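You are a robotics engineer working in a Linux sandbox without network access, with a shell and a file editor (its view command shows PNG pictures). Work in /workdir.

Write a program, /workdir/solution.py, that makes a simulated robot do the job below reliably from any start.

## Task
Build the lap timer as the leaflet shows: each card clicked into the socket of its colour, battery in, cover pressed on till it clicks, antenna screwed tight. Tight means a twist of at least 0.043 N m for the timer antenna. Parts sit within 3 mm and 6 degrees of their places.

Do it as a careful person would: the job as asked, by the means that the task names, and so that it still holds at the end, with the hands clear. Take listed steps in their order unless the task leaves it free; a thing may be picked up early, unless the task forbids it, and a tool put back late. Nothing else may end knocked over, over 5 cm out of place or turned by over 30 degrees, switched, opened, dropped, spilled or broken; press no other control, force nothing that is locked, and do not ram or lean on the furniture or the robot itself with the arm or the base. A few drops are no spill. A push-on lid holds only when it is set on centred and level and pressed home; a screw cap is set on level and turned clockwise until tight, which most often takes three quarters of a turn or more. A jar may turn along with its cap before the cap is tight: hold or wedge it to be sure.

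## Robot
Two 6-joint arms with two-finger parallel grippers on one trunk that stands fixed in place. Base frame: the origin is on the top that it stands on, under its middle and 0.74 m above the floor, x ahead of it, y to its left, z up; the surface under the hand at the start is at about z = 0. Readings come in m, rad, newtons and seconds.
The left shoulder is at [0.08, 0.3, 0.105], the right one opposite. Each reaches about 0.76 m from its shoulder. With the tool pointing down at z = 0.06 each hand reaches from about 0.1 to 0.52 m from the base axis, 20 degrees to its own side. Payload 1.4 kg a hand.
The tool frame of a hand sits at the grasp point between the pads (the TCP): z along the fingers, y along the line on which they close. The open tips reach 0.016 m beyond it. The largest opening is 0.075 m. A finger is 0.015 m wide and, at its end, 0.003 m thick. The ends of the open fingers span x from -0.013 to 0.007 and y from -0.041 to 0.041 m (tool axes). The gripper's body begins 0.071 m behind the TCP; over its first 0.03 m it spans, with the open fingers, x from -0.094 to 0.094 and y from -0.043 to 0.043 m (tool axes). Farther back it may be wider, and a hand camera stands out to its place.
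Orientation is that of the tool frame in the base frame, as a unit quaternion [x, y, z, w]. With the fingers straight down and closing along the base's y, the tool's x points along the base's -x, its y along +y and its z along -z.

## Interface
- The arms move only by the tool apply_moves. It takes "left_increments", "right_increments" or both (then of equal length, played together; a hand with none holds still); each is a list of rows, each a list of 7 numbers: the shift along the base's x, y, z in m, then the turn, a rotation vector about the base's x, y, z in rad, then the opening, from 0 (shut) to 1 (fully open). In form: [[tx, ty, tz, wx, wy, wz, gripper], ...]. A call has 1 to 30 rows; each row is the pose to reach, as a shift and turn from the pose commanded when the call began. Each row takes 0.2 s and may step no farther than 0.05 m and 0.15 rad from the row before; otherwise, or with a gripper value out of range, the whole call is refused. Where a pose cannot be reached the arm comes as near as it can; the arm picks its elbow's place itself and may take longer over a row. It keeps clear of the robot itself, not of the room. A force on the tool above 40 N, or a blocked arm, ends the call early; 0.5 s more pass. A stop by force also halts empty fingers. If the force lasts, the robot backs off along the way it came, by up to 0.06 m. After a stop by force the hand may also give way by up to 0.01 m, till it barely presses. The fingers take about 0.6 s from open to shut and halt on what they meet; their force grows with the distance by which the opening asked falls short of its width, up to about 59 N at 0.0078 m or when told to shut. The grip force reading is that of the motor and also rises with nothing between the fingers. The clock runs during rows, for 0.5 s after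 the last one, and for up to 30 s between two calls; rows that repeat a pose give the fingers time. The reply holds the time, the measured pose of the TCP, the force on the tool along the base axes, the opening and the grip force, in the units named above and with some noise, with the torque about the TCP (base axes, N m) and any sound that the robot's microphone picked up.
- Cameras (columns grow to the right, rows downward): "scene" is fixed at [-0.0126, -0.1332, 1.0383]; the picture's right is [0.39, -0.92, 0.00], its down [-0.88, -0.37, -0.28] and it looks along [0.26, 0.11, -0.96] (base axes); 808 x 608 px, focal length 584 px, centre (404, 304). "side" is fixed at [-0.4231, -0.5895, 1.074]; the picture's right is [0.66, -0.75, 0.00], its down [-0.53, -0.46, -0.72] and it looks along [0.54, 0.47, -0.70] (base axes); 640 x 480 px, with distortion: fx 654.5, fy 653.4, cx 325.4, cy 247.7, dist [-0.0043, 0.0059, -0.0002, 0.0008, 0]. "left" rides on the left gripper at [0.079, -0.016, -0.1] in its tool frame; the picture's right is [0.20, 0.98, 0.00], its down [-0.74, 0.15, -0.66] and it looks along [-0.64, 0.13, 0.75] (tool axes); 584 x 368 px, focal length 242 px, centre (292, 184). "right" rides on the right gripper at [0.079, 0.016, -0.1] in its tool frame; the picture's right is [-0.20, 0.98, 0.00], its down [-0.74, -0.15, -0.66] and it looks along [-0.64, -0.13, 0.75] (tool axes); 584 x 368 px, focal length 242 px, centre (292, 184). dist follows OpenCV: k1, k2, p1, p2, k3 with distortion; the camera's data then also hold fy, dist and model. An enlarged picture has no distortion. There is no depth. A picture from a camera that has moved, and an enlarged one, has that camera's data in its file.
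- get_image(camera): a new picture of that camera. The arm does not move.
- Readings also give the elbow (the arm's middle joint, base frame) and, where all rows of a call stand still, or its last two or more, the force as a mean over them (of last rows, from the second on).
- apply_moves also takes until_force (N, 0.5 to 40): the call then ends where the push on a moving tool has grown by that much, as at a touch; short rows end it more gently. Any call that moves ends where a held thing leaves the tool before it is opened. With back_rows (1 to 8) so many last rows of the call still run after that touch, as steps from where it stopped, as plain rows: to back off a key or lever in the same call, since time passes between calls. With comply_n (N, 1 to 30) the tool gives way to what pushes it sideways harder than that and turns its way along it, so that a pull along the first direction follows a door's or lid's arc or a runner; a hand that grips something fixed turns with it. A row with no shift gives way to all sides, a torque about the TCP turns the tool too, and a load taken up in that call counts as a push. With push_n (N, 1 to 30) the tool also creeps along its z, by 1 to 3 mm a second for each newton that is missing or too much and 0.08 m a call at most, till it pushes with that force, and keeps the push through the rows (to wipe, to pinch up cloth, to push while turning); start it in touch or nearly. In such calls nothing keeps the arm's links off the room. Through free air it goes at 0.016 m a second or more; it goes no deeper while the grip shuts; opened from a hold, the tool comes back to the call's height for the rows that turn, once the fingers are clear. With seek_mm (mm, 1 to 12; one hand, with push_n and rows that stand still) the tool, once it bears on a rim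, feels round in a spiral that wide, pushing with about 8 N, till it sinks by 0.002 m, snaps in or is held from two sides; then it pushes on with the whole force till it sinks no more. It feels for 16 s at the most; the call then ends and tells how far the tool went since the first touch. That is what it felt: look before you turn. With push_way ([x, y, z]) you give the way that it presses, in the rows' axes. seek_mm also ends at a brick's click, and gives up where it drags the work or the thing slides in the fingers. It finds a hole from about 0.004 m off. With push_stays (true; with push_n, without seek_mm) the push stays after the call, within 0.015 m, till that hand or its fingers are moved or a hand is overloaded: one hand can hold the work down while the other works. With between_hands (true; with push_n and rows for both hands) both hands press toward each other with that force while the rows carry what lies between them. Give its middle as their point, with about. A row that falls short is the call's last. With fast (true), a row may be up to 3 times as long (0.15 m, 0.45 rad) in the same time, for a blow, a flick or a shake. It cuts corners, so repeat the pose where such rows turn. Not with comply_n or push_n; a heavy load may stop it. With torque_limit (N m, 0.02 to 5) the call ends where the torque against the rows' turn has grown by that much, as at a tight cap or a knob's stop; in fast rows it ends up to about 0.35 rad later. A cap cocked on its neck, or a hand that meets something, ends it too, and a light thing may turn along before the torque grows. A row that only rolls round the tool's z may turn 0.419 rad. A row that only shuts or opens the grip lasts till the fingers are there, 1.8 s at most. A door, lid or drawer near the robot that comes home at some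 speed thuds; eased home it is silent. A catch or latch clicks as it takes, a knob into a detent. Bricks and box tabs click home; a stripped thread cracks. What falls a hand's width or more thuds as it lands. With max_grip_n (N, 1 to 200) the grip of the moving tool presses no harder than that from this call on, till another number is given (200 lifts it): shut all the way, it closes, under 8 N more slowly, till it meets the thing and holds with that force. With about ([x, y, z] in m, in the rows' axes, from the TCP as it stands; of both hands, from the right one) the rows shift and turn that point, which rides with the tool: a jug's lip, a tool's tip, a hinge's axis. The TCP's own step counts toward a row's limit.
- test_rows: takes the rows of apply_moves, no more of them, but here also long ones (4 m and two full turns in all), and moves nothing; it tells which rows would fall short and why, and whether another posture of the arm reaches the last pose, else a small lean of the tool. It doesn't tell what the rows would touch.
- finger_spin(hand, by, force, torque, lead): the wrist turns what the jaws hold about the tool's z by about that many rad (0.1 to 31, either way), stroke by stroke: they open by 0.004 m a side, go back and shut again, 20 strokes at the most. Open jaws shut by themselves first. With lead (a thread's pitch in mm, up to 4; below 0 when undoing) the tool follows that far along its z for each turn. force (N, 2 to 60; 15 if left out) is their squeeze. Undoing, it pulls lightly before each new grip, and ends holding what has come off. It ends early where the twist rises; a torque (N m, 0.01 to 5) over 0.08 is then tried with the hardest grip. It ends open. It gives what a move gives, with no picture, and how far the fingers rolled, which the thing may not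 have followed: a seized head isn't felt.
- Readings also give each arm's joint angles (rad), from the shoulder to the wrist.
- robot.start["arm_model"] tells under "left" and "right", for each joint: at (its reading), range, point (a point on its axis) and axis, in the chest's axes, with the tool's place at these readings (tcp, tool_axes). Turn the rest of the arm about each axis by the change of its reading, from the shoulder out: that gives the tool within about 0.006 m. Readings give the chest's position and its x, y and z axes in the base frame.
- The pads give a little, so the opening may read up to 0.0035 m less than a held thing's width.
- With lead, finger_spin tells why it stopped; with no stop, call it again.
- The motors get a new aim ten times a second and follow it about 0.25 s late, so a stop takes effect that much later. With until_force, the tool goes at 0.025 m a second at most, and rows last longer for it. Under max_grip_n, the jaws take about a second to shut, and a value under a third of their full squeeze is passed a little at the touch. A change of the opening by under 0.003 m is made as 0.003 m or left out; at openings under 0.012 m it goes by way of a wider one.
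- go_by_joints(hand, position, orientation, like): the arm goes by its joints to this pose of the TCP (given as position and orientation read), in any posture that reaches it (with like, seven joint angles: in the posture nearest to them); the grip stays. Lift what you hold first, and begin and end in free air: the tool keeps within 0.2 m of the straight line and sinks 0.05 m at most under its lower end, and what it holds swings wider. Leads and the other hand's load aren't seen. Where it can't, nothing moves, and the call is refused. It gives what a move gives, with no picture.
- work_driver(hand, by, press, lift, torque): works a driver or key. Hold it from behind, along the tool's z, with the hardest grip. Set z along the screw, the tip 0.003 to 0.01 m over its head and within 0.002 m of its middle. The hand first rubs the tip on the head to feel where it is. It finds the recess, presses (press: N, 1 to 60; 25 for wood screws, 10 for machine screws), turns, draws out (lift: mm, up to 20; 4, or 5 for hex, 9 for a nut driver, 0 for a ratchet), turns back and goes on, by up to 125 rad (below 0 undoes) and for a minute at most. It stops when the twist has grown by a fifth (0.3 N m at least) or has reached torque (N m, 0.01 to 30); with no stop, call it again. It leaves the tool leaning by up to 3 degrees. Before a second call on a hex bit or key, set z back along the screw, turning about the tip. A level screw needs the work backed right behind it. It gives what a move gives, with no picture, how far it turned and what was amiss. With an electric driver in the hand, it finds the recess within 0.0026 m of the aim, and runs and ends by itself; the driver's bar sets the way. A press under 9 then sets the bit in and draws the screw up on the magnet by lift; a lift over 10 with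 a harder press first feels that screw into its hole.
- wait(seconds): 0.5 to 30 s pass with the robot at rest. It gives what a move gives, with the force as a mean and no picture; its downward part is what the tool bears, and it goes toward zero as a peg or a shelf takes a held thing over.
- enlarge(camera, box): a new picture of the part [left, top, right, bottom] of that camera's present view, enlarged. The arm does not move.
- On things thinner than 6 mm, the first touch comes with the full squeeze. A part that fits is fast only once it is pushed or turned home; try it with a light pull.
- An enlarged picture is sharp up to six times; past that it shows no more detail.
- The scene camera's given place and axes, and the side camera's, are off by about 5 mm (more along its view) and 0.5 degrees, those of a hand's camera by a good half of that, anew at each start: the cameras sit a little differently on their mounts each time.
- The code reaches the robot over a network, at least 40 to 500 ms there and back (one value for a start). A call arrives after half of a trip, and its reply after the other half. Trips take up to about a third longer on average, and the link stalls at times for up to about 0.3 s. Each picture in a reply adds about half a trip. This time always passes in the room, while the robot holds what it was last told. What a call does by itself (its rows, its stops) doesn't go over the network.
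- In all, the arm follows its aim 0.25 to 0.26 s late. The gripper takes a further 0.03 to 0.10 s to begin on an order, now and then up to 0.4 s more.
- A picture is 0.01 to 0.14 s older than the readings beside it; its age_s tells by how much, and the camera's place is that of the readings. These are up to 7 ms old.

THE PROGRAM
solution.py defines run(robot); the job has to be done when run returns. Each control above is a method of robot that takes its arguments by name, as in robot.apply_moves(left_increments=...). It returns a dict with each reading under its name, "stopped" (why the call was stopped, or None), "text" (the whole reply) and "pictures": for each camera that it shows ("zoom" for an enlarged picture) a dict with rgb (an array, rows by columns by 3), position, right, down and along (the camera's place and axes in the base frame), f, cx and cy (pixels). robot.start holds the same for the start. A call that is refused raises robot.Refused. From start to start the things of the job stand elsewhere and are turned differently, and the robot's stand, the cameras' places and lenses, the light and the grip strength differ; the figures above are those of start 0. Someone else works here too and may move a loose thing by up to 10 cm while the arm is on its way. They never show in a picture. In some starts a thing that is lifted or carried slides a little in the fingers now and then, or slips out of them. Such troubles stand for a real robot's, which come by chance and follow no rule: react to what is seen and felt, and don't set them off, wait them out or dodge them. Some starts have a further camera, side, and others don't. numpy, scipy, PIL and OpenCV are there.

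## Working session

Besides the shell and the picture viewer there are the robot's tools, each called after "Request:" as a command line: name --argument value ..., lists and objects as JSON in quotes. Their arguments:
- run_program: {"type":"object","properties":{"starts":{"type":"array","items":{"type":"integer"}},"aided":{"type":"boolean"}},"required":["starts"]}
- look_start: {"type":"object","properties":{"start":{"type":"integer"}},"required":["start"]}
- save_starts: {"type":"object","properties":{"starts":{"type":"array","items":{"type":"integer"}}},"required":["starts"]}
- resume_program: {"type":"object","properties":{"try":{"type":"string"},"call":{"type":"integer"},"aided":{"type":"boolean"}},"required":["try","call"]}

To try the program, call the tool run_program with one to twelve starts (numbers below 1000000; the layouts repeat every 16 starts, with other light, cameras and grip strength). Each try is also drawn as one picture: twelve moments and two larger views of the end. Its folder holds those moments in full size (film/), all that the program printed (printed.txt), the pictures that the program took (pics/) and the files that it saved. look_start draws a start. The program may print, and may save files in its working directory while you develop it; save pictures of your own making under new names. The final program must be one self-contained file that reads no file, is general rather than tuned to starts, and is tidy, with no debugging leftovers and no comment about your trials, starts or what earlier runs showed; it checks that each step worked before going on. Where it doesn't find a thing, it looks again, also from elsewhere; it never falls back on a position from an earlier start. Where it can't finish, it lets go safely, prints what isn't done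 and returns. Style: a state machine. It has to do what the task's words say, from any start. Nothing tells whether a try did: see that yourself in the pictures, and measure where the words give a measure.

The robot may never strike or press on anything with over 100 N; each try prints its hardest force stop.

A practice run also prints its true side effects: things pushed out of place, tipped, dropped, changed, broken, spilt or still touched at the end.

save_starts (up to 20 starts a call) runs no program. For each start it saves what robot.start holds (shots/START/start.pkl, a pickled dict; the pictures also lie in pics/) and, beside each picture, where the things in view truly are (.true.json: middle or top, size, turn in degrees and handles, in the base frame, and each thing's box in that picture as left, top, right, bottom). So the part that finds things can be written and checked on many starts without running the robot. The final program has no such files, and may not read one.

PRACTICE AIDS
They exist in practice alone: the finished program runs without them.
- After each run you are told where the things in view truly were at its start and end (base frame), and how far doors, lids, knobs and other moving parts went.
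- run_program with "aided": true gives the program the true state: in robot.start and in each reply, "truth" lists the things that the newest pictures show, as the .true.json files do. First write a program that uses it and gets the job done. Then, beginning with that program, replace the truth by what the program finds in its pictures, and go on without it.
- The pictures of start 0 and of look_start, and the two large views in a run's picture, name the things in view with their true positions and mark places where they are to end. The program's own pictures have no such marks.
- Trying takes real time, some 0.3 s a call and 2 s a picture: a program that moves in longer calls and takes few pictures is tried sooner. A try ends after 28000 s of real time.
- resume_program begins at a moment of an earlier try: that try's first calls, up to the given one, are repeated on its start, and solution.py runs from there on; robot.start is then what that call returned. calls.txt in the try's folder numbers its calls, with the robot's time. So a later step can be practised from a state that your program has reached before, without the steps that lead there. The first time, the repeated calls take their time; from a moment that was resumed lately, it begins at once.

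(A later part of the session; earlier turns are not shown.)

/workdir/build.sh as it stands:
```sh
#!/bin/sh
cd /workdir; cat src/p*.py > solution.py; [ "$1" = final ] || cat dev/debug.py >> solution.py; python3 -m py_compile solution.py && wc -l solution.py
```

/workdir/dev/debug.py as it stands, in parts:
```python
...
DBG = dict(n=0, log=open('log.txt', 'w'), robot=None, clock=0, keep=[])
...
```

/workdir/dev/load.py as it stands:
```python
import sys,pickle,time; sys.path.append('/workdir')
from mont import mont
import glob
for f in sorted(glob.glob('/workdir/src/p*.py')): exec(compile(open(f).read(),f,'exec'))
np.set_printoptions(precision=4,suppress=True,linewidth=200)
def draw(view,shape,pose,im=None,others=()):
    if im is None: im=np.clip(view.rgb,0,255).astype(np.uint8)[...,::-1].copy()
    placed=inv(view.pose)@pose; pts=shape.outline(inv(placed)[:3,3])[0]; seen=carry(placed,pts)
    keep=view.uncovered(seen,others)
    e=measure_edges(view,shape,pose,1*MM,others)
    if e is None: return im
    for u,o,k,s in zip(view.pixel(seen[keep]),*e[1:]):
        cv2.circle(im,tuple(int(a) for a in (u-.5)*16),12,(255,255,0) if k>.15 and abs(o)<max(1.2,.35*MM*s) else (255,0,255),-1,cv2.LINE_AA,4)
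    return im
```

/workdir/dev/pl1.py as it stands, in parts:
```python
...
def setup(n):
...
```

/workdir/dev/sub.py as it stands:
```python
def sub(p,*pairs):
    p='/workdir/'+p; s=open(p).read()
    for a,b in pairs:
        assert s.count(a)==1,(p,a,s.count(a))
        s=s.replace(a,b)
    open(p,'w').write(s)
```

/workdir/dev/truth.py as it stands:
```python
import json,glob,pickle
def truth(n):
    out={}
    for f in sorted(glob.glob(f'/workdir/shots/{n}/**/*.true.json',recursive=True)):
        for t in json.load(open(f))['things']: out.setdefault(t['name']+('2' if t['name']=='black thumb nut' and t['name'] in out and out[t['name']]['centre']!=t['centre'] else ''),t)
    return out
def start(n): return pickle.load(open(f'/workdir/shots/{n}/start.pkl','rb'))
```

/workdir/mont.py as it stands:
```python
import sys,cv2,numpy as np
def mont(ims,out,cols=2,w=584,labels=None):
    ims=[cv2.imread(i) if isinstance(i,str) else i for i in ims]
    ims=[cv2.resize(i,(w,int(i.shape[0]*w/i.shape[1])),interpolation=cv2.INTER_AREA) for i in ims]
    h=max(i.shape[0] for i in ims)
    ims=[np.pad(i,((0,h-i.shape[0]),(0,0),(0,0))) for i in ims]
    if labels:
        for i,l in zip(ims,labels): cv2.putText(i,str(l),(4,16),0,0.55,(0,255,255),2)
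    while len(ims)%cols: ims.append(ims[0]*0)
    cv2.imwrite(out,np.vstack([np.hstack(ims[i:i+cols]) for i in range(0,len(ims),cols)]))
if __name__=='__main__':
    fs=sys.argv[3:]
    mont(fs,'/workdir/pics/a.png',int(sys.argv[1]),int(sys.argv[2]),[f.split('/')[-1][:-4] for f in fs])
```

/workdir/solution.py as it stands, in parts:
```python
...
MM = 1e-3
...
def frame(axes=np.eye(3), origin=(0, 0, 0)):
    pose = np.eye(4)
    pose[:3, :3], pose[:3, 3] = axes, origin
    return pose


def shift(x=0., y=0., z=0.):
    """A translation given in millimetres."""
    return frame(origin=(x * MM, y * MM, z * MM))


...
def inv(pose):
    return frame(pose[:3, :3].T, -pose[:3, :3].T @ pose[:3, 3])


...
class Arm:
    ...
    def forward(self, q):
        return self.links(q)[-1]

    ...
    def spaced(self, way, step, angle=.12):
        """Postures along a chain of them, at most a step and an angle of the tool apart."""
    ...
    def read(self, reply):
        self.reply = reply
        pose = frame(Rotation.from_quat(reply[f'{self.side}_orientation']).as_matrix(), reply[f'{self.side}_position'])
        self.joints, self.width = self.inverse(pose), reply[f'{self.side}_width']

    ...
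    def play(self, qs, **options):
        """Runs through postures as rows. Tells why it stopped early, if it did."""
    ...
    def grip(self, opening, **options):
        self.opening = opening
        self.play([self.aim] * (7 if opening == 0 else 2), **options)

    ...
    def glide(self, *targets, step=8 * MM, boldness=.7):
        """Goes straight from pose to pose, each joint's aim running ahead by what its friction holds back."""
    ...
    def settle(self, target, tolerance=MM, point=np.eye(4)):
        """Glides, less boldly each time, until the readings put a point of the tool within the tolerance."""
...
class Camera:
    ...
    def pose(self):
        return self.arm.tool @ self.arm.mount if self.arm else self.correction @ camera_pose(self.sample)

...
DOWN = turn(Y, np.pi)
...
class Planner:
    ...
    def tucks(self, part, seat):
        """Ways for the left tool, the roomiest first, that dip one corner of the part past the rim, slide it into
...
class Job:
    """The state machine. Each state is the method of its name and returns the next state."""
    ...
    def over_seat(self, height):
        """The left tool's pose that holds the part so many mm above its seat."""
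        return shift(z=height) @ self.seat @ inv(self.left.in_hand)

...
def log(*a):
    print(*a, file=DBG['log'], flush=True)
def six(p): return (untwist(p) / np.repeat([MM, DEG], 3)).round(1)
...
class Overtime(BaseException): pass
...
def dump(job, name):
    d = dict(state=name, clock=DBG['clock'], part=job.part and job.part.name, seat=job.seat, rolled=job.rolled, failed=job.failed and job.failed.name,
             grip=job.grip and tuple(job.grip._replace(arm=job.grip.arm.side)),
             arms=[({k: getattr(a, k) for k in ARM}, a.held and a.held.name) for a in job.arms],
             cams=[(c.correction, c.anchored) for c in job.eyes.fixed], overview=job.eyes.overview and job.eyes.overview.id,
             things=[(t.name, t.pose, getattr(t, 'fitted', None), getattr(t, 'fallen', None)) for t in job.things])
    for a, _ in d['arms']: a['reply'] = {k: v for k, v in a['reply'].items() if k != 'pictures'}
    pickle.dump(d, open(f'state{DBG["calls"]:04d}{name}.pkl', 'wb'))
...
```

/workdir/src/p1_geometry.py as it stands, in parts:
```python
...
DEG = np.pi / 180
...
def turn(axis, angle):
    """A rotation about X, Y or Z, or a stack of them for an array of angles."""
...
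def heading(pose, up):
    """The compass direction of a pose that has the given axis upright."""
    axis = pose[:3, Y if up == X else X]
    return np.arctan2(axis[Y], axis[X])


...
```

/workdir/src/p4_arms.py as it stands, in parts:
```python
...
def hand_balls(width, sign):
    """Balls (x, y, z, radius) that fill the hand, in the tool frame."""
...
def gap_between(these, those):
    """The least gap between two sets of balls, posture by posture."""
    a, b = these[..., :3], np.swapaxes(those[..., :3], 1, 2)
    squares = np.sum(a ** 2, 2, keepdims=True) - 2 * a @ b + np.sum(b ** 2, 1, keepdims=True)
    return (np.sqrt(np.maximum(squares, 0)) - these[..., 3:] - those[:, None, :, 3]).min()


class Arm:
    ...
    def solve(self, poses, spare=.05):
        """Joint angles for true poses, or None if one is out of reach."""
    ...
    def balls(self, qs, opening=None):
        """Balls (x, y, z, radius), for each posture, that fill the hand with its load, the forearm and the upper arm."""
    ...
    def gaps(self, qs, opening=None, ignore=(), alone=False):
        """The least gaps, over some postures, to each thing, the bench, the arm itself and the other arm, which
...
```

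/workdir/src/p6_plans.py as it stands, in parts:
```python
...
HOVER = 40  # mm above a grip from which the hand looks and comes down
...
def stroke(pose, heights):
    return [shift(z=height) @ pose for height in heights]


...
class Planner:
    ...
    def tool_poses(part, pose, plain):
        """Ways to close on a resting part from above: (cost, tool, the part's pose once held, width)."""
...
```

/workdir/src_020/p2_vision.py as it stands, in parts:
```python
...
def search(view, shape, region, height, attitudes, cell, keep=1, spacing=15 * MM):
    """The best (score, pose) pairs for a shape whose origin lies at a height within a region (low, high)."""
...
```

Request:
resume_program --try "020_start9" --call 377

```text
start 9: the program crashed; ended at 807 s after 17 calls; force stops 0; side effects: none; picture: runs/021_start9/film.png
truly, at the start (base frame, m): timer battery middle [0.309, -0.232, 0.011], turned 170.0 degrees; red receiver card middle [0.374, 0.144, 0.006], turned -20.0 degrees; yellow receiver card middle [0.259, -0.075, 0.006], turned 114.0 degrees; green receiver card middle [0.334, -0.093, 0.006], turned -4.0 degrees; blue receiver card middle [0.315, 0.011, 0.006], turned 159.0 degrees; white controller card middle [0.178, 0.004, 0.01], turned -90.0 degrees; timer cover middle [0.298, -0.158, 0.019], turned 0.0 degrees; timer antenna middle [0.303, 0.261, 0.045], turned -89.0 degrees; black thumb nut middle [0.225, -0.306, 0.11], turned -90.0 degrees; propeller guard middle [0.225, -0.388, 0.111], turned -90.0 degrees; broken red propeller middle [0.234, -0.382, 0.071], turned -145.0 degrees; spinner nut middle [0.225, -0.388, 0.086], turned -90.0 degrees; card holder middle [0.305, 0.165, 0.007], turned -89.0 degrees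; thrust rig leaflet middle [0.524, -0.52, 0.133], turned -90.0 degrees; lap timer leaflet middle [0.53, 0.057, 0.133], turned -90.0 degrees; scrap tray middle [0.29, -0.71, 0.015], turned -90.0 degrees
truly, at the end (base frame, m): timer battery middle [0.202, -0.056, 0.011], turned -2.0 degrees; red receiver card middle [0.195, 0.209, 0.032], turned -91.0 degrees; yellow receiver card middle [0.195, 0.183, 0.032], turned -90.0 degrees; green receiver card middle [0.195, 0.157, 0.032], turned -90.0 degrees; blue receiver card middle [0.195, 0.13, 0.032], turned -90.0 degrees; white controller card middle [0.195, 0.104, 0.032], turned -90.0 degrees; timer cover middle [0.298, -0.158, 0.019], turned 0.0 degrees; timer antenna middle [0.303, 0.261, 0.045], turned -89.0 degrees; black thumb nut middle [0.225, -0.47, 0.11], turned -90.0 degrees; propeller guard middle [0.225, -0.388, 0.111], turned -90.0 degrees; spinner nut middle [0.225, -0.388, 0.086], turned -90.0 degrees; broken red propeller middle [0.234, -0.382, 0.071], turned -145.0 degrees; black thumb nut middle [0.225, -0.306, 0.11], turned -90.0 degrees; card holder middle [0.305, 0.165, 0.007], turned -89.0 degrees; green test propeller middle [0.172, -0.695, 0.023], turned -90.0 degrees; lap timer leaflet middle [0.53, 0.057, 0.133], turned -90.0 degrees
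Trying again, as the battery stands on the rim of its bay.
Traceback (most recent call last):
  File "solution.py", line 1772, in run
    try: job.run(restore(job, RESUME) if RESUME else State.SURVEY)
         ~~~~~~~^^^^^^^^^^^^^^^^^^^^^^^^^^^^^^^^^^^^^^^^^^^^^^^^^^
  File "solution.py", line 1347, in run
    state = getattr(self, state.name.lower())()
  File "solution.py", line 1723, in g
    try: r = f(self)
             ~^^^^^^
  File "solution.py", line 1405, in approach
    seen = self.eyes.examine(self.eyes.on[arm], part, part.pose, 15 * MM)
  File "solution.py", line 954, in examine
    for poses in starts():
                 ~~~~~~^^
  File "solution.py", line 946, in starts
    for attitudes in thing.stances:
                     ^^^^^^^^^^^^^
  File "solution.py", line 452, in stances
    return [self.attitudes] + self.tumbled * self.fallen
                              ~~~~~~~~~~~~~^~~~~~~~~~~~~
TypeError: can't multiply sequence by non-int of type 'numpy.bool'
```

```bash
cd /workdir && cut -c1-200 runs/021_start9/log.txt; cat dev/pl1.out; ls runs/021_start9 | head -30
```

```text
PRESS battery call=377 t=0 real=1
   tucked [ 2.4  2.3  9.  -0.1  0.3  0.1] [0.2, -1.2, 4.3]
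   down [ 2.2  1.6  8.6  0.8 -0.9 -0.1] [0.7, -2.1, 8.0]
  !! Trouble('the battery stands on the rim of its bay')
RECOVER battery call=383 t=782 real=17
LAY_DOWN battery call=384 t=784 real=19
      fit#0 [2] battery q 0.88 n 80 moved [ 0.9  0.2 -1.1 -0.  -0.6 -0.2] at [200.6 -48.3  49.7] 0.0s
    grip left 0.038 -> 0.0382 0.1
APPROACH battery call=392 t=804 real=41
    grip plan left score 10.0 direct True open 0.038 tilt 0 [ 0.203 -0.049  0.027]
  !! TypeError("can't multiply sequence by non-int of type 'numpy.bool'")
end real 44
0 [0.28 0.14] [50, 50]  |red L6 R10 |yel L6 R10 |gre L5 R10 |blu L6 R10 |whi L6 R10 |bat L7t |cov R6 L10 |ant L10 NOLOOK 23s
1 [0.19 0.14] [50, 50]  |red L6 R10 |yel L6 R10 |gre L4t R10 |blu R9t |whi R10 |bat L10 |cov R6 L10 |ant L10 NOLOOK 22s
Traceback (most recent call last):
  File "/workdir/dev/pl1.py", line 55, in <module>
    print(n,job.timer.pose[:2,3].round(2),[len(vantages(a,job.timer.pose[:3,3],(.2,.28 if a.sign>0 else .38))) for a in job.arms],simulate(job),f'{time.time()-t0:.0f}s',flush=True)
                                                                                                                                  ~~~~~~~~^^^^^
  File "/workdir/dev/pl1.py", line 45, in simulate
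    seat=pl.seat_for(part,L.in_hand); qs=L.solve(stroke(seat@inv(L.in_hand),(lead_in(part),0)),spare=0); Rr.route(REST); Rr.joints=REST; L.route(qs[0]); L.joints=qs[0]; q=pl.lookout(part,seat)
                                                        ~~~~^~~~~~~~~~~~~~~
ValueError: matmul: Input operand 0 does not have enough dimensions (has 0, gufunc core with signature (n?,k),(k,m?)->(n?,m?) requires 1)
calls.txt
film
film.png
first.pkl
fits.pkl
log.txt
pics
plays.pkl
printed.txt
solution.py
state0377PRESS.pkl
state0383RECOVER.pkl
state0384LAY_DOWN.pkl
state0392APPROACH.pkl
v001.pkl
v001.png
v002.pkl
v002.png
v003.pkl
v003.png
```

```bash
cd /workdir && python3 - <<'E'
exec(open('dev/sub.py').read())
sub('src/p3_things.py',("self.tumbled * self.fallen","(self.tumbled if self.fallen else [])"))
E
cat > dev/exp.py <<'E'
def press_exp(self):
    part, left = self.part, self.left
    place = frame(self.timer.pose[:3, :3], self.seat[:3, 3])
    log('flip', six(inv(place) @ self.seat))
    for tuck, depth in [((2.5, -6.5, 6, 8), 0), ((2.5, -5, 6, 8), 2.5), ((2.5, -5, 7, 11), 2.5), ((3.5, -5, 7, 11), 2.5), ((2.5, -5, 6, 8), 4)]:
        part.tuck = tuck
        for k, way in enumerate(self.planner.tucks(part, self.seat)):
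            way = [way[0]] + [shift(z=-depth) @ w for w in way[1:]]
            left.glide(shift(z=6) @ way[0])
            left.settle(way[0], MM, left.in_hand)
            log('TUCK', tuck, depth, k)
            for w in way:
                if w is not way[0]: left.glide(w, step=MM)
                P = inv(place) @ left.tool @ left.in_hand @ inv(inv(place) @ self.seat); W = inv(place) @ w @ left.in_hand @ inv(inv(place) @ self.seat)
                log('    want', six(W), 'got', six(P), left.reply['left_force'])
            left.glide(self.over_seat(20))
    raise Overtime()
Job.press = press_exp
E
./build.sh; cat dev/exp.py >> solution.py; sed -i 's/            seat=pl.seat_for(part,L.in_hand);/            seat=pl.seat_for(part,L.in_hand)\n            if seat is None: raise Trouble("no seat")\n            pass;/' dev/pl1.py; (cd dev; OMP_NUM_THREADS=1 python3 pl1.py 2 3 4 5 6 7 8 9 10 11 12 13 14 15 > pl1.out 2>&1 &)
```

```text
1774 solution.py
```

Request:
resume_program --try "020_start9" --call 377

```text
start 9: the program ran to its end; ended at 946 s after 80 calls; force stops 0; side effects: t battery is still touched; picture: runs/022_start9/film.png
truly, at the start (base frame, m): timer battery middle [0.309, -0.232, 0.011], turned 170.0 degrees; red receiver card middle [0.374, 0.144, 0.006], turned -20.0 degrees; yellow receiver card middle [0.259, -0.075, 0.006], turned 114.0 degrees; green receiver card middle [0.334, -0.093, 0.006], turned -4.0 degrees; blue receiver card middle [0.315, 0.011, 0.006], turned 159.0 degrees; white controller card middle [0.178, 0.004, 0.01], turned -90.0 degrees; timer cover middle [0.298, -0.158, 0.019], turned 0.0 degrees; timer antenna middle [0.303, 0.261, 0.045], turned -89.0 degrees; black thumb nut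 middle [0.225, -0.306, 0.11], turned -90.0 degrees; propeller guard middle [0.225, -0.388, 0.111], turned -90.0 degrees; broken red propeller middle [0.234, -0.382, 0.071], turned -145.0 degrees; spinner nut middle [0.225, -0.388, 0.086], turned -90.0 degrees; card holder middle [0.305, 0.165, 0.007], turned -89.0 degrees; thrust rig leaflet middle [0.524, -0.52, 0.133], turned -90.0 degrees; lap timer leaflet middle [0.53, 0.057, 0.133], turned -90.0 degrees; scrap tray middle [0.29, -0.71, 0.015], turned -90.0 degrees
truly, at the end (base frame, m): timer battery middle [0.194, 0.063, 0.043], turned -91.0 degrees; red receiver card middle [0.195, 0.209, 0.032], turned -91.0 degrees; yellow receiver card middle [0.195, 0.183, 0.032], turned -90.0 degrees; green receiver card middle [0.195, 0.157, 0.032], turned -90.0 degrees; blue receiver card middle [0.195, 0.13, 0.032], turned -90.0 degrees; white controller card middle [0.195, 0.104, 0.032], turned -90.0 degrees; timer cover middle [0.298, -0.158, 0.019], turned 0.0 degrees; timer antenna middle [0.303, 0.261, 0.045], turned -89.0 degrees; card holder middle [0.305, 0.165, 0.007], turned -89.0 degrees; black thumb nut middle [0.225, -0.306, 0.11], turned -90.0 degrees; propeller guard middle [0.225, -0.388, 0.111], turned -90.0 degrees; spinner nut middle [0.225, -0.388, 0.086], turned -90.0 degrees; broken red propeller middle [0.234, -0.382, 0.071], turned -145.0 degrees; lap timer leaflet middle [0.53, 0.057, 0.133], turned -90.0 degrees; black thumb nut middle [0.225, -0.47, 0.11], turned -90.0 degrees
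WATCHDOG
```

```bash
cd /workdir && cut -c1-200 runs/022_start9/log.txt; cat dev/pl1.out
```

```text
flip [0. 0. 0. 0. 0. 0.]
TUCK (2.5, -6.5, 6, 8) 0 0
    want [-1.1 -0.9 15.6 -8.   6.   0.4] got [-0.3  0.  15.3 -8.   5.9  0.5] [0.2, 0.2, -1.0]
    want [-1.1 -0.9  9.1 -8.   6.   0.4] got [ 0.8 -0.2 12.1 -7.7  5.7  0.2] [0.6, -0.7, 5.8]
    want [ 7.9  8.1  8.6 -8.   6.   0.4] got [ 3.1  4.7 12.8 -8.5  6.7  0.5] [-1.4, 2.3, 1.1]
    want [ 3.9  3.9  4.2 -0.   0.  -0. ] got [ 3.   3.1  9.1  0.  -0.   0.4] [-0.2, -0.2, 4.3]
TUCK (2.5, -6.5, 6, 8) 0 1
    want [-1.1  0.9 15.6  8.   6.  -0.4] got [-0.3  1.5 15.9  8.   5.9 -0.4] [-0.3, 3.1, -0.7]
    want [-1.1  0.9  9.1  8.   6.  -0.4] got [-0.5  0.1  9.2  8.   5.9 -0.5] [0.1, 0.6, 1.5]
    want [ 7.9 -8.1  8.6  8.   6.  -0.4] got [ 0.6 -2.9  9.8  8.9  7.3 -0.6] [0.8, 2.9, -1.4]
    want [ 3.9 -3.9  4.2 -0.   0.  -0. ] got [-0.1 -0.8  2.9  0.8  1.   0.3] [1.7, -0.8, -0.6]
TUCK (2.5, -5, 6, 8) 2.5 0
    want [-1.1 -0.9 15.6 -8.   6.   0.4] got [-1.1 -1.3 15.2 -7.8  5.9  0.3] [-0.5, 0.9, -0.3]
    want [-1.1 -0.9  6.6 -8.   6.   0.4] got [-0.9 -0.6  9.3 -7.9  5.9  0.7] [1.0, -1.5, 5.8]
    want [ 6.4  6.6  6.1 -8.   6.   0.4] got [-1.2  2.3  7.1 -9.1  7.8  0.9] [-1.7, 1.8, 0.1]
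    want [ 3.   3.   1.7 -0.   0.  -0. ] got [-0.4  0.9  0.6 -0.5  0.8  0.1] [1.2, -2.2, -0.4]
TUCK (2.5, -5, 6, 8) 2.5 1
    want [-1.1  0.9 15.6  8.   6.  -0.4] got [-1.6  0.7 14.9  7.7  6.  -0.1] [-0.7, 1.2, -0.9]
    want [-1.1  0.9  6.6  8.   6.  -0.4] got [-1.3  0.5  9.   8.   5.9 -0.4] [0.5, -1.7, 5.2]
    want [ 6.4 -6.6  6.1  8.   6.  -0.4] got [ 0.5 -2.4  6.9  8.8  7.4 -0.4] [1.9, 4.6, -1.3]
    want [ 3.  -3.   1.7 -0.   0.  -0. ] got [-0.5 -0.3  0.9  0.7  1.2  0.1] [2.1, -0.4, -1.3]
TUCK (2.5, -5, 7, 11) 2.5 0
    want [ -0.7  -0.2  16.5 -11.    7.    0.7] got [ -1.3  -0.4  16.  -11.1   7.    0.9] [-0.3, -0.7, -1.4]
    want [ -0.7  -0.2   7.5 -11.    7.    0.7] got [ -1.4  -0.5   9.4 -11.1   7.2   0.6] [1.8, -0.5, 2.6]
    want [  6.8   7.3   7.  -11.    7.    0.7] got [ -1.    2.6   9.4 -12.    9.1   1. ] [-1.8, 3.3, -1.2]
    want [ 3.   3.   1.7 -0.   0.  -0. ] got [-0.5  0.7  0.5 -0.6  0.9  0.1] [2.0, -1.4, 0.3]
TUCK (2.5, -5, 7, 11) 2.5 1
    want [-0.7  0.2 16.5 11.   7.  -0.7] got [-0.5  0.4 16.4 10.9  6.8 -0.4] [-0.6, 2.1, -1.6]
    want [-0.7  0.2  7.5 11.   7.  -0.7] got [-0.3 -0.1  8.8 10.8  6.9 -0.6] [0.4, -0.7, 1.9]
    want [ 6.8 -7.3  7.  11.   7.  -0.7] got [ 0.9 -2.8  8.9 12.1  8.2 -0.4] [1.6, 3.2, 0.5]
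    want [ 3.  -3.   1.7 -0.   0.  -0. ] got [-0.4 -0.6  0.4  0.7  1.2  0.1] [0.9, -0.5, -0.5]
TUCK (3.5, -5, 7, 11) 2.5 0
    want [ -1.7  -1.2  16.5 -11.    7.    0.7] got [ -1.5  -1.3  15.9 -11.    7.    0.6] [-0.7, 1.1, -0.2]
    want [ -1.7  -1.2   7.5 -11.    7.    0.7] got [ -1.8  -0.6   9.3 -10.8   6.7   0.6] [-1.2, 1.1, 1.4]
    want [  6.8   7.3   7.  -11.    7.    0.7] got [ -0.9   2.2   8.9 -11.9   8.8   1.1] [-1.6, 2.4, -0.7]
    want [ 3.   3.   1.7 -0.   0.  -0. ] got [-0.4  0.9  0.7 -0.7  1.   0.1] [-0.2, 0.0, -1.1]
TUCK (3.5, -5, 7, 11) 2.5 1
    want [-1.7  1.2 16.5 11.   7.  -0.7] got [-2.4  1.2 16.4 11.   6.9 -0.7] [0.8, -0.8, -0.9]
    want [-1.7  1.2  7.5 11.   7.  -0.7] got [-1.5  1.2  8.7 11.   6.9 -0.4] [-0.8, -0.2, 2.3]
    want [ 6.8 -7.3  7.  11.   7.  -0.7] got [ 0.5 -2.7  7.6 11.9  8.3 -0.4] [1.5, 2.0, -0.1]
    want [ 3.  -3.   1.7 -0.   0.  -0. ] got [-0.7 -0.   0.3  0.7  1.2  0.3] [1.1, -2.6, -1.3]
TUCK (2.5, -5, 6, 8) 4 0
    want [-1.1 -0.9 15.6 -8.   6.   0.4] got [-1.8 -1.  15.  -8.   6.3  0.5] [-1.9, 1.2, -1.4]
    want [-1.1 -0.9  5.1 -8.   6.   0.4] got [ 0.3 -0.7 12.  -7.9  5.7  0.5] [1.2, -1.7, 9.3]
    want [ 6.4  6.6  4.6 -8.   6.   0.4] got [ 0.7  1.4 12.4 -8.6  7.1  0.5] [-1.8, 1.8, 5.9]
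    want [ 3.   3.   0.2 -0.   0.  -0. ] got [-0.  -0.8  8.5 -0.5  0.1  0.1] [0.1, -2.0, 6.6]
TUCK (2.5, -5, 6, 8) 4 1
    want [-1.1  0.9 15.6  8.   6.  -0.4] got [-1.2  0.7 15.9  8.   5.7 -0.3] [-0.6, -0.7, 0.8]
    want [-1.1  0.9  5.1  8.   6.  -0.4] got [-1.9  0.3  8.7  7.9  6.1 -0.4] [-0.7, -1.5, 4.9]
    want [ 6.4 -6.6  4.6  8.   6.  -0.4] got [ 0.4 -2.   4.5  8.8  7.3 -0.2] [0.5, 2.9, -0.5]
    want [ 3.  -3.   0.2 -0.   0.  -0. ] got [-0.1 -0.5  0.2  0.9  0.9  0.1] [1.5, -0.5, 1.0]
end real 225
2 [0.19 0.24] [50, 50]  |red R8t !!no seat |yel L6 R10 !!no seat |gre L6 R10 !!no seat |blu L6 R10 |whi L4t R10 |bat L10 |cov R5t L10 |ant L10 NOLOOK 26s
3 [0.24 0.3 ] [50, 50]  |red L6 R10 |yel L6 R10 |gre L0t R10 |blu !!no hand can get at the blue card |whi L6 R10 |bat L10 |cov L10 |ant L10 NOLOOK 17s
4 [0.28 0.14] [50, 50]  |red R9t |yel R8t |gre R6 R10 |blu R10 |whi R10 |bat L10 |cov R6 L10 |ant L10 NOLOOK 13s
5 [0.2  0.15] [50, 50]  |red L6 R10 |yel L5 R10 |gre L6 R10 |blu L6 R10 |whi R10 |bat R5t L10 |cov L10t |ant L10 NOLOOK 24s
6 [0.29 0.12] [50, 50]  |red L6 R10 |yel R5t R10 |gre L5 R10 |blu L5t R10 |whi L6 R10 |bat R6 L10 |cov R6 L10 |ant L10 NOLOOK 17s
7 [0.24 0.29] [50, 50]  |red R10 |yel L5t R10 !!no seat |gre !!no hand can get at the green card |blu R9 |whi L5t R10 |bat L9t |cov L10 |ant L10 NOLOOK 14s
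8 [0.24 0.18] [50, 50]  |red L6 R10 |yel R10 |gre L5t R10 |blu L4t R10 |whi R10 |bat L10 |cov R6t L10 |ant L10 NOLOOK 14s
9 [0.2  0.14] [50, 50]  |red L5 R10 |yel R10 |gre R9 |blu R10 |whi R5t L6 R10 |bat R6 L10 |cov L9t |ant L10 NOLOOK 16s
10 [0.18 0.14] [50, 50]  |red L6 R10 |yel R10 |gre L6 R10 |blu L6 R10 |whi R7t |bat L10 |cov R6 L10 |ant L10 NOLOOK 19s
11 [0.19 0.14] [50, 50]  |red L6 R10 |yel L6 R10 |gre R8t |blu L6 R10 |whi R5t R6 R10 |bat L10t |cov L10t |ant L10 NOLOOK 18s
12 [0.29 0.14] [50, 50]  |red R10 |yel L5 R10 |gre L5t R10 |blu R9 |whi R9t |bat L9t |cov R5 L10 |ant L10 NOLOOK 10s
13 [0.31 0.14] [50, 50]  |red L5t R10 |yel R10 |gre L5t R10 |blu R9t |whi L6 R10 |bat R6t L10 |cov R6 L10 |ant L10 NOLOOK 15s
14 [0.29 0.24] [50, 50]  |red L6 R10 |yel L5t R10 |gre L5t R10 |blu L6 R10 |whi R10 |bat L10 |cov R6 L10 |ant L10 NOLOOK 18s
15 [0.24 0.3 ] [50, 50]  |red L6 R10 |yel L5t R10 |gre L6 R10 |blu L6 R10 |whi L6 R10 |bat L10 |cov L10 |ant L10 NOLOOK 19s
```

```bash
cd /workdir/dev && cat > pl2.py <<'E'
from pl1 import *
for n,k in ((3,3),(7,2),(3,2)):
    job=setup(n); part=job.parts[k]; print(n,part.name,part.pose[:3,3],heading(part.pose,Z)/DEG)
    for p in job.parts[:k]: p.pose=job.timer.pose@p.seats[0]
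    rows=[]
    names=['stand']+[t.name for t in job.things if t.pose is not None and t is not part]+['bench','own','other']
    for cost,tool,base,width in job.planner.tool_poses(part,part.pose,False):
        for arm in job.arms:
            qs=arm.solve(stroke(tool,(0,8,20,HOVER)))
            if qs is None: continue
            g=arm.gaps(qs,opening=width+7*MM,ignore=[part],alone=True)*1000; i=np.argsort(g)[:2]
            rows.append((g.min(),arm.side,cost,round(np.arccos(-tool[2,2])/DEG),round(width*1000),[(names[j],round(g[j],1)) for j in i]))
    for r in sorted(rows,key=lambda r:-r[0])[:5]: print('   ',r[1:])
for n in (2,7,10,5,9,11):
    job=setup(n); L=job.left; out=''
    for part in job.parts[:5]:
        for flip in (0,180):
            tool=job.timer.pose@part.seats[0]@turn(X,flip*DEG)@part.taking
            qs=L.solve(stroke(tool,(-3,48)),spare=.04)
            if qs is None: out+='    --    '; continue
            h,_,u=L.balls(qs,opening=.02); out+=' %3.0f/%4.0f '%(gap_between(h,u)*1000,qs[0,5]/DEG)
        out+='|'
    print(n,out)
E
OMP_NUM_THREADS=1 python3 pl2.py
```

```text
3 blue card [0.0477 0.1694 0.0055] 171.0
    ('left', np.float64(3.495), 24, 30, [('stand', np.float64(-5.8)), ('bench', np.float64(9.5))])
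    ('left', np.float64(3.0149999999999997), 12, 30, [('stand', np.float64(-6.3)), ('bench', np.float64(9.4))])
    ('left', np.float64(2.295), 24, 30, [('stand', np.float64(-6.6)), ('bench', np.float64(7.5))])
    ('left', np.float64(1.095), 24, 30, [('stand', np.float64(-6.6)), ('bench', np.float64(5.5))])
    ('left', np.float64(2.535), 0, 30, [('stand', np.float64(-6.7)), ('bench', np.float64(9.5))])
7 green card [0.1946 0.3073 0.009 ] 169.0
    ('left', np.float64(4.595), 34, 34, [('timer', np.float64(-7.0)), ('yellow card', np.float64(9.6))])
    ('left', np.float64(4.595), 34, 34, [('timer', np.float64(-7.1)), ('yellow card', np.float64(7.0))])
    ('left', np.float64(4.195), 24, 34, [('timer', np.float64(-7.1)), ('yellow card', np.float64(1.0))])
    ('left', np.float64(4.195), 24, 34, [('timer', np.float64(-7.3)), ('yellow card', np.float64(10.0))])
    ('left', np.float64(3.715), 12, 34, [('timer', np.float64(-7.3)), ('own', np.float64(10.4))])
3 green card [0.3403 0.2238 0.0055] 3.0
    ('left', np.float64(3.495), 24, 30, [('holder', np.float64(2.1)), ('bench', np.float64(9.7))])
    ('left', np.float64(3.8949999999999996), 34, 30, [('holder', np.float64(1.7)), ('bench', np.float64(9.8))])
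    ('left', np.float64(2.6950000000000003), 34, 30, [('holder', np.float64(1.7)), ('bench', np.float64(7.8))])
    ('left', np.float64(2.295), 24, 30, [('holder', np.float64(1.2)), ('bench', np.float64(7.7))])
    ('left', np.float64(3.0149999999999997), 12, 30, [('holder', np.float64(1.0)), ('bench', np.float64(9.5))])
2  -35/  -1     --    | -20/   8     --    |   0/  16     --    |  21/  24     --    |  44/  31     --    |
7    4/ -13     --    |  -2/  -7     --    |  -0/   0     --    |   9/   7     --    |  23/  13     --    |
10   39/  30     --    |  63/  36     --    |  87/  42     --    | 109/  46   74/-115 | 131/  50   98/-112 |
5   31/  24     --    |  53/  31     --    |  75/  36     --    |  97/  41     --    | 119/  46     --    |
9   39/  27     --    |  62/  33     --    |  84/  38     --    | 106/  43     --    | 128/  47     --    |
11   38/  28     --    |  61/  34     --    |  83/  39     --    | 105/  44     --    | 127/  48   96/-115 |
```

```bash
cd /workdir/dev && cat > pl3.py <<'E'
from pl1 import *
for n in (2,7,3,15):
    job=setup(n); L=job.left
    names=['stand']+[t.name for t in job.things if t.pose is not None and t is not job.timer]+['bench','own','other']
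    for part in job.parts[:3]:
        out=''
        for tilt in (-24,-12,0,12,18,24,34):
            tool=job.timer.pose@part.seats[0]@part.taking@shift(z=7)@turn(Y,tilt*DEG)@shift(z=-7)
            qs=L.solve(stroke(tool,(-3,48)),spare=.04)
            if qs is None: out+='   --   |'; continue
            h,_,u=L.balls(qs,opening=.02); g=L.gaps(qs,opening=.02,ignore=[part],alone=True)
            out+=' %3.0f %3.0f|'%(gap_between(h,u)*1000,min(g[:-3])*1000)
        print(n,part.name[:3],out)
job=setup(2); print(job.timer.pose)
E
OMP_NUM_THREADS=1 python3 pl3.py; python3 -c "
exec(open('truth.py').read())
for n in (3,7):
  for k,v in truth(n).items(): print(n,k,v['centre'],v.get('size'),v.get('yaw'),v.get('tilt')) if 'card' in k else 0"; cd ..; python3 - <<'E'
import cv2,numpy as np,glob
a=cv2.imread('/workdir/runs/020_start3/v001.png')[200:340,420:620]
b=cv2.imread('/workdir/runs/020_start7/v001.png')
print(b.shape)
cv2.imwrite('/workdir/pics/a.png',np.hstack([cv2.resize(a,None,fx=3,fy=3,interpolation=cv2.INTER_CUBIC),cv2.resize(b,(558,420))]))
E
```

```text
2 red  -74   6| -56   7| -35   8| -20   7| -11   0|  -7 -12|   --   |
2 yel  -48   6| -39   7| -20   8|  -9   7|  -2   7|   1   3|   --   |
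2 gre  -22   6| -16   7|   0   8|   7   7|  13   7|  14   7|   --   |
7 red  -31   6| -14   7|   4   8|  18   7|  20  -4|  21 -13|   --   |
7 yel  -43   6| -22   7|  -2   8|  14   7|  17   7|  18   7|   --   |
7 gre  -41   6| -21   7|  -0   8|  15   7|  18   7|  20   7|   --   |
3 red  -21   6|  -5   7|  12   8|  24   7|  25   7|  26  -2|   --   |
3 yel  -35   6| -15   7|   4   8|  19   7|  20   7|  22   7|   --   |
3 gre  -39   6| -18   7|   2   8|  18   7|  20   7|  21   7|   --   |
15 red  -17   6|  -1   7|  15   8|  27   5|  27  -5|  27 -13|   --   |
15 yel  -30   6| -11   7|   7   8|  22   5|  22  -5|  24 -13|   --   |
15 gre  -34   6| -13   7|   6   8|  21   7|  22   3|  24  -2|   --   |
[[-0.     1.     0.     0.19 ]
 [-1.    -0.     0.     0.235]
 [ 0.     0.     1.     0.   ]
 [ 0.     0.     0.     1.   ]]
3 red receiver card [0.354, 0.147, 0.006] [0.011, 0.03, 0.034] 87.0 90
3 yellow receiver card [0.254, 0.461, 0.006] [0.011, 0.03, 0.034] 6.0 90
3 green receiver card [0.344, 0.224, 0.012] [0.011, 0.03, 0.034] 3.0 90
3 blue receiver card [0.044, 0.17, 0.006] [0.011, 0.03, 0.034] 171.0 90
3 white controller card [0.381, 0.486, 0.006] [0.011, 0.037, 0.034] 156.0 90
3 card holder [0.374, 0.301, 0.007] [0.224, 0.052, 0.013] -89.0 0
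7 red receiver card [0.271, -0.011, 0.006] [0.011, 0.03, 0.034] -53.0 90
7 yellow receiver card [0.427, 0.144, 0.006] [0.011, 0.03, 0.034] -67.0 90
7 green receiver card [0.191, 0.308, 0.008] [0.011, 0.03, 0.034] 169.0 75
7 blue receiver card [0.398, -0.007, 0.006] [0.011, 0.03, 0.034] -65.0 90
7 white controller card [0.394, 0.057, 0.006] [0.011, 0.037, 0.034] 178.0 90
7 card holder [0.374, 0.301, 0.007] [0.224, 0.052, 0.013] -72.0 0
(608, 808, 3)
```

View /workdir/pics/a.png

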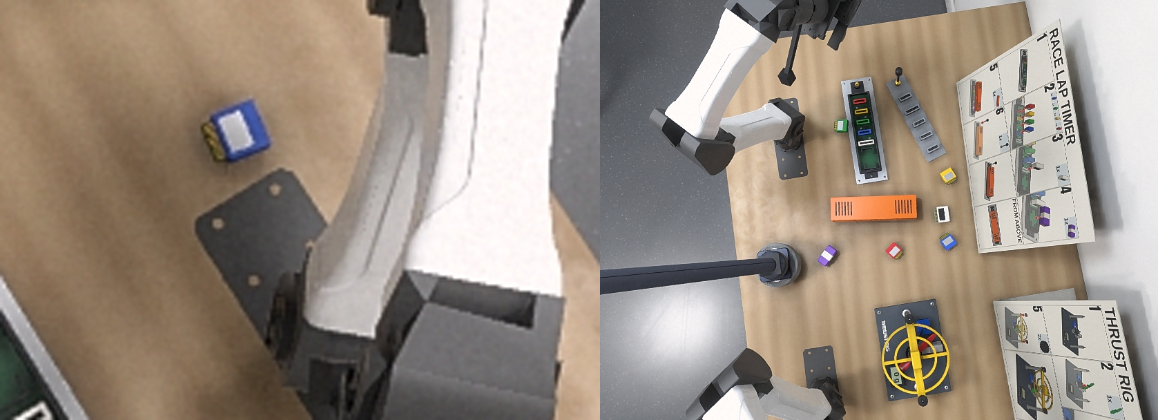

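```bash
cd /workdir && sed -i "s#^RESUME = .*#RESUME = None#; s/^STOP = .*/STOP = None/" dev/debug.py && cat > dev/exp.py <<'E'
def run(robot):
    job = Job(robot); L = job.left; card = job.parts[0]
    DBG['t0'] = time.time(); DBG['job'] = job
    L.grip(.012)
    L.play(L.spaced([L.joints, L.solve([shift(260, 300, 110) @ DOWN])[0]], .04))
    origin = L.forward(L.aim)
    for y in (302, 276):
      for tilt, roll in ((0, 0), (12, 0), (20, 0), (28, 0), (0, 90), (0, -90)):
        out = ''
        for x in range(170, 251, 10):
            tool = shift(x, y, 36.1) @ turn(Z, -90 * DEG) @ turn(Y, 90 * DEG) @ card.taking @ turn(Z, roll * DEG) @ shift(z=7) @ turn(Y, tilt * DEG) @ shift(z=-7)
            rows = [[*(p[:3, 3] - origin[:3, 3]).tolist(), *Rotation.from_matrix(p[:3, :3] @ origin[:3, :3].T).as_rotvec().tolist(), .15] for p in (shift(260 - x, 0, 40) @ tool, shift(z=40) @ tool, tool)]
            r = robot.test_rows(left_increments=rows); qs = L.solve(stroke(tool, (0, 40)), spare=0)
            room = np.nan
            if qs is not None: h, _, u = L.balls(qs, opening=.012); room = gap_between(h, u) * 1000
            t = r['text']; ok = 'short' not in t
            out += ' %s%3.0f' % ('+' if ok else 'B' if 'body' in t else 'x', room)
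            if x == 190 and y == 302 and tilt in (0, 20): print(t[:300].replace('\n', ' '))
        print(y, tilt, roll, out)
E
./build.sh; cat dev/exp.py >> solution.py; cd dev; python3 - <<'E'
from load import *
for run,px in (('020_start3',[(420+195/3,200+218/3),(420+288/3,200+168/3)]),('020_start7',[((778-600)*808/558,180*608/420),((808-600)*808/558,178*608/420),((780-600)*808/558,98*608/420),((797-600)*808/558,97*608/420),((805-600)*808/558,347*608/420),((832-600)*808/558,346*608/420)])):
    v=pickle.load(open(f'/workdir/runs/{run}/v006.pkl','rb')); p=v['pic']; P=v['pose']; print(p['f'])
    for u in px:
        d=P[:3,:3]@[u[0]-p['cx'],u[1]-p['cy'],p['f']]; print(run,(P[:3,3]-d*P[2,3]/d[2])*1000)
E
```

```text
1774 solution.py
835.2
020_start3 [ 90.866  200.5726   0.    ]
020_start3 [ 27.5877 203.4826   0.    ]
640.1
020_start7 [ 32.236  202.3625   0.    ]
020_start7 [104.2277 195.2336   0.    ]
020_start7 [ 65.2109 404.9823   0.    ]
020_start7 [106.9248 400.5337   0.    ]
020_start7 [  40.1174 -194.2941    0.    ]
020_start7 [ 101.7001 -202.2552    0.    ]
```

Request:
run_program --starts '[2]'

```text
start 2: the program ran to its end; ended at 30 s after 110 calls; force stops 0; side effects: none; picture: runs/023_start2/film.png
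truly, at the start (base frame, m): timer battery middle [0.294, 0.026, 0.011], turned 1.0 degrees; red receiver card middle [0.132, -0.012, 0.006], turned 40.0 degrees; yellow receiver card middle [0.24, 0.145, 0.01], turned 0.0 degrees; green receiver card middle [0.268, 0.457, 0.006], turned -44.0 degrees; blue receiver card middle [0.255, 0.203, 0.008], turned -22.0 degrees; white controller card middle [0.377, 0.343, 0.006], turned -65.0 degrees; timer cover middle [0.097, -0.131, 0.019], turned -13.0 degrees; timer antenna middle [0.312, 0.332, 0.045], turned -90.0 degrees; card holder middle [0.312, 0.236, 0.007], turned -90.0 degrees; propeller guard middle [0.225, -0.288, 0.11], turned -90.0 degrees; spinner nut middle [0.225, -0.288, 0.086], turned -90.0 degrees; broken red propeller middle [0.234, -0.282, 0.071], turned -145.0 degrees; thrust rig leaflet middle [0.524, -0.42, 0.133], turned -90.0 degrees; lap timer leaflet middle [0.521, 0.157, 0.133], turned -90.0 degrees; black thumb nut middle [0.225, -0.37, 0.11], turned -90.0 degrees; black thumb nut middle [0.225, -0.206, 0.11], turned -90.0 degrees
truly, at the end (base frame, m): timer battery middle [0.294, 0.026, 0.011], turned 1.0 degrees; red receiver card middle [0.132, -0.012, 0.006], turned 40.0 degrees; yellow receiver card middle [0.24, 0.145, 0.01], turned 0.0 degrees; green receiver card middle [0.268, 0.457, 0.006], turned -44.0 degrees; blue receiver card middle [0.255, 0.203, 0.008], turned -22.0 degrees; white controller card middle [0.377, 0.343, 0.006], turned -65.0 degrees; timer cover middle [0.097, -0.131, 0.019], turned -13.0 degrees; timer antenna middle [0.312, 0.332, 0.045], turned -90.0 degrees; card holder middle [0.312, 0.236, 0.007], turned -90.0 degrees; propeller guard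 middle [0.225, -0.288, 0.11], turned -90.0 degrees; spinner nut middle [0.225, -0.288, 0.086], turned -90.0 degrees; broken red propeller middle [0.234, -0.282, 0.071], turned -145.0 degrees; thrust rig leaflet middle [0.524, -0.42, 0.133], turned -90.0 degrees; black thumb nut middle [0.225, -0.37, 0.11], turned -90.0 degrees; black thumb nut middle [0.225, -0.206, 0.11], turned -90.0 degrees; lap timer leaflet middle [0.521, 0.157, 0.133], turned -90.0 degrees
left hand would fall short: row 3 (row 3: the arm would meet the robot's body; short by 0.031 m and 0.0 rad; no clear posture reaches the last pose from here; it does with the tool turned by [0.0, 0.262, 0.0] rad about the base axes)
302 0 0  B-48 B-42 B-35 B-27 B-20 +-12 + -4 +  3 + 11
302 12 0  B-32 B-26 +-19 +-11 + -4 +  4 + 12 + 18 + 24
every row is in reach
302 20 0  +-22 +-16 +-10 + -4 +  3 +  9 + 16 + 21 + 26
302 28 0  +-17 +-11 + -4 +  2 +  8 + 13 + 18 + 23 + 25
every row is in reach
302 0 90  +  2 + 12 + 21 + 31 + 40 + 50 + 60 + 70 + 79
every row is in reach
302 0 -90  +  3 + 12 + 22 + 31 + 41 + 50 + 60 + 70 + 80
276 0 0  B-28 B-24 +-20 +-14 + -9 + -2 +  4 + 11 + 19
276 12 0  +-18 +-13 + -8 + -2 +  5 + 12 + 19 + 24 + 30
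276 20 0  +-11 + -6 + -1 +  4 + 10 + 16 + 22 + 26 + 31
276 28 0  + -8 + -2 +  3 +  9 + 14 + 19 + 24 + 27 + 30
276 0 90  + 10 + 18 + 27 + 36 + 46 + 55 + 64 + 74 + 83
276 0 -90  +  2 + 11 + 21 + 30 + 40 + 50 + 59 + 69 + 79
```

```bash
cd /workdir && cat > dev/exp.py <<'E'
def run(robot):
    job = Job(robot); L = job.left; rng = np.random.default_rng(1)
    DBG['t0'] = time.time(); DBG['job'] = job
    L.grip(.04)
    L.play(L.spaced([L.joints, L.solve([shift(280, 260, 110) @ DOWN])[0]], .04))
    origin = L.forward(L.aim); data = []
    while len(data) < 800:
        a, r = rng.uniform(-2.2, 1.5), rng.uniform(60, 220)
        tool = shift(60 + r * np.cos(a), 300 + r * np.sin(a), rng.uniform(17, 110)) @ turn(Z, a + rng.uniform(-2.2, 2.2)) @ DOWN @ turn(Y, rng.choice([0, 0, 12, -12, 24, -24, 34, -34]) * DEG) @ turn(X, rng.choice([0, 0, 10, -10]) * DEG)
        qs = L.solve([tool], spare=.03)
        if qs is None: continue
        h, _, u = L.balls(qs, opening=.04); room = gap_between(h, u) * 1000
        if not -40 < room < 45: continue
        out = L.solve([shift(70 * np.cos(a), 70 * np.sin(a), 30) @ tool], spare=.02)
        if out is None: continue
        way = list(L.forward(L.spaced([L.aim, out[0]], .1, .5))) + [tool]
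        rows = [[*(p[:3, 3] - origin[:3, 3]).tolist(), *Rotation.from_matrix(p[:3, :3] @ origin[:3, :3].T).as_rotvec().tolist(), .53] for p in way]
        try: t = robot.test_rows(left_increments=rows)['text']
        except robot.Refused as e: continue
        data.append((qs[0], room, len(rows), t))
    pickle.dump(data, open('oracle.pkl', 'wb'))
E
./build.sh; cat dev/exp.py >> solution.py
```

```text
1774 solution.py
```

Request:
run_program --starts '[2]'

```text
start 2: the program ran to its end; ended at 198 s after 802 calls; force stops 0; side effects: none; picture: runs/024_start2/film.png
truly, at the start (base frame, m): timer battery middle [0.294, 0.026, 0.011], turned 1.0 degrees; red receiver card middle [0.132, -0.012, 0.006], turned 40.0 degrees; yellow receiver card middle [0.24, 0.145, 0.01], turned 0.0 degrees; green receiver card middle [0.268, 0.457, 0.006], turned -44.0 degrees; blue receiver card middle [0.255, 0.203, 0.008], turned -22.0 degrees; white controller card middle [0.377, 0.343, 0.006], turned -65.0 degrees; timer cover middle [0.097, -0.131, 0.019], turned -13.0 degrees; timer antenna middle [0.312, 0.332, 0.045], turned -90.0 degrees; card holder middle [0.312, 0.236, 0.007], turned -90.0 degrees; propeller guard middle [0.225, -0.288, 0.11], turned -90.0 degrees; spinner nut middle [0.225, -0.288, 0.086], turned -90.0 degrees; broken red propeller middle [0.234, -0.282, 0.071], turned -145.0 degrees; thrust rig leaflet middle [0.524, -0.42, 0.133], turned -90.0 degrees; lap timer leaflet middle [0.521, 0.157, 0.133], turned -90.0 degrees; black thumb nut middle [0.225, -0.37, 0.11], turned -90.0 degrees; black thumb nut middle [0.225, -0.206, 0.11], turned -90.0 degrees
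truly, at the end (base frame, m): timer battery middle [0.294, 0.026, 0.011], turned 1.0 degrees; red receiver card middle [0.132, -0.012, 0.006], turned 40.0 degrees; yellow receiver card middle [0.24, 0.145, 0.01], turned 0.0 degrees; green receiver card middle [0.268, 0.457, 0.006], turned -44.0 degrees; blue receiver card middle [0.255, 0.203, 0.008], turned -22.0 degrees; white controller card middle [0.377, 0.343, 0.006], turned -65.0 degrees; timer cover middle [0.097, -0.131, 0.019], turned -13.0 degrees; timer antenna middle [0.312, 0.332, 0.045], turned -90.0 degrees; card holder middle [0.312, 0.236, 0.007], turned -90.0 degrees; propeller guard middle [0.225, -0.288, 0.11], turned -90.0 degrees; spinner nut middle [0.225, -0.288, 0.086], turned -90.0 degrees; broken red propeller middle [0.234, -0.282, 0.071], turned -145.0 degrees; thrust rig leaflet middle [0.524, -0.42, 0.133], turned -90.0 degrees; black thumb nut middle [0.225, -0.37, 0.11], turned -90.0 degrees; black thumb nut middle [0.225, -0.206, 0.11], turned -90.0 degrees; lap timer leaflet middle [0.521, 0.157, 0.133], turned -90.0 degrees
```

```bash
cd /workdir/dev && cat > orc.py <<'E'
from load import *
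import re,collections
D=pickle.load(open(glob.glob('/workdir/runs/024_start2/oracle.pkl')[0],'rb'))
print(collections.Counter(re.sub(r'[-\d.]+','#',t)[:110] for *_,t in D).most_common(6))
ok=np.array(['short' not in t for *_,t in D]); last=np.array([bool(re.search(r'short: row %d \('%n,t)) for _,_,n,t in D]); body=np.array(['body' in t or 'itself' in t for *_,t in D])
room=np.array([d[1] for d in D]); Q=np.array([d[0] for d in D])
use=ok|(last&body); print(ok.sum(),(last&body).sum(),len(D))
for lo in range(-40,45,10):
    k=use&(room>=lo)&(room<lo+10); print(lo,k.sum(),(k&~ok).sum())
pickle.dump((Q[use],ok[use],[D[i][3] for i in np.nonzero(use)[0]]),open('orc.pkl','wb'))
E
python3 orc.py
```

```text
[('every row is in reach', 382), ("left hand would fall short: row # (row #: the arm would meet the robot's body; short by # m and # rad; no clea", 313), ("left hand would fall short: row #, # (row #: the arm would meet the robot's body; short by # m and # rad; no c", 19), ("left hand would fall short: row #, #, #, # (row #: the arm would meet the robot's body; short by # m and # rad", 18), ("left hand would fall short: row #, #, # (row #: the arm would meet the robot's body; short by # m and # rad; n", 11), ("left hand would fall short: row #, #, #, #, #, # (row #: the arm would meet the robot's body; short by # m and", 11)]
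382 314 800
-40 63 63
-30 88 82
-20 91 72
-10 100 58
0 92 20
10 78 13
20 75 5
30 69 0
40 40 1
```

```bash
cd /workdir/dev && cat > orc2.py <<'E'
from pl1 import *
from scipy.optimize import minimize
import re
Q,ok,T=pickle.load(open('orc.pkl','rb')); job=setup(2); L=job.left
hand,fore,upper=L.balls(Q,opening=.04); HB=hand_balls(.04,1)
def G(a,b): return np.linalg.norm(a[:,:,None,:3]-b[:,None,:,:3],axis=-1)-a[:,:,None,3]-b[:,None,:,3]
g=G(hand,upper); room=g.min((1,2))*1000
import collections
C=collections.defaultdict(list)
for k in range(len(Q)):
    i,j=np.unravel_index(g[k].argmin(),g[k].shape); C[(tuple((HB[i,:3]*1000).round().astype(int).tolist()),int(j))].append((room[k],ok[k]))
for key,v in sorted(C.items(),key=lambda kv:-len(kv[1]))[:22]:
    v=np.array(v); a=v[v[:,1]==1,0]; b=v[v[:,1]==0,0]
    print(key,len(v),'ok min',np.sort(a)[:3].round(),'bad max',np.sort(b)[-3:].round())
E
python3 orc2.py
```

```text
((92, -16, -106), 1) 108 ok min [-25. -24. -24.] bad max [14. 16. 23.]
((92, -16, -106), 7) 103 ok min [-21. -14. -14.] bad max [-12. -10.  15.]
((92, -16, -106), 0) 77 ok min [-14.  -9.  -9.] bad max [-6. -4. 14.]
((-1, 30, -50), 7) 66 ok min [-7.  2.  4.] bad max [16. 21. 24.]
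((-15, 28, -86), 7) 53 ok min [-1.  2.  4.] bad max [11. 13. 13.]
((-1, -30, -50), 7) 49 ok min [-2.  4.  9.] bad max [0. 6. 7.]
((-15, -28, -86), 7) 47 ok min [1. 2. 7.] bad max [10. 10. 14.]
((-1, 30, -50), 6) 18 ok min [ 4. 15. 27.] bad max [12. 24. 45.]
((2, 27, -34), 7) 14 ok min [ 0.  6. 19.] bad max [-9. -2.  0.]
((92, -16, -106), 6) 14 ok min [-7. 14. 15.] bad max [-25. -18. -17.]
((6, 22, 14), 5) 12 ok min [-13.  11.  14.] bad max [-8.  4. 25.]
((-45, 28, -86), 7) 11 ok min [ 0. 15. 18.] bad max [-6.  5.  5.]
((-55, 30, -50), 7) 11 ok min [14. 27. 32.] bad max []
((-45, -28, -86), 7) 9 ok min [-6. -0. 23.] bad max [-17. -17. -11.]
((-37, 30, -50), 7) 9 ok min [-2.  9. 26.] bad max [-7. -4. -2.]
((2, -27, -34), 7) 9 ok min [-2.  9. 31.] bad max [-19. -14. -13.]
((92, -16, -106), 2) 7 ok min [-19. -15. -12.] bad max [-32.]
((-75, -28, -86), 7) 7 ok min [12. 17. 19.] bad max [7.]
((-19, -30, -50), 7) 7 ok min [23.] bad max [-5. -4. -0.]
((6, 22, 14), 6) 6 ok min [-3.] bad max [-17. -13.   7.]
((-75, 28, -86), 7) 5 ok min [-0.  3.  4.] bad max []
((3, 26, -24), 7) 5 ok min [14. 45.] bad max [-27. -15.  -5.]
```

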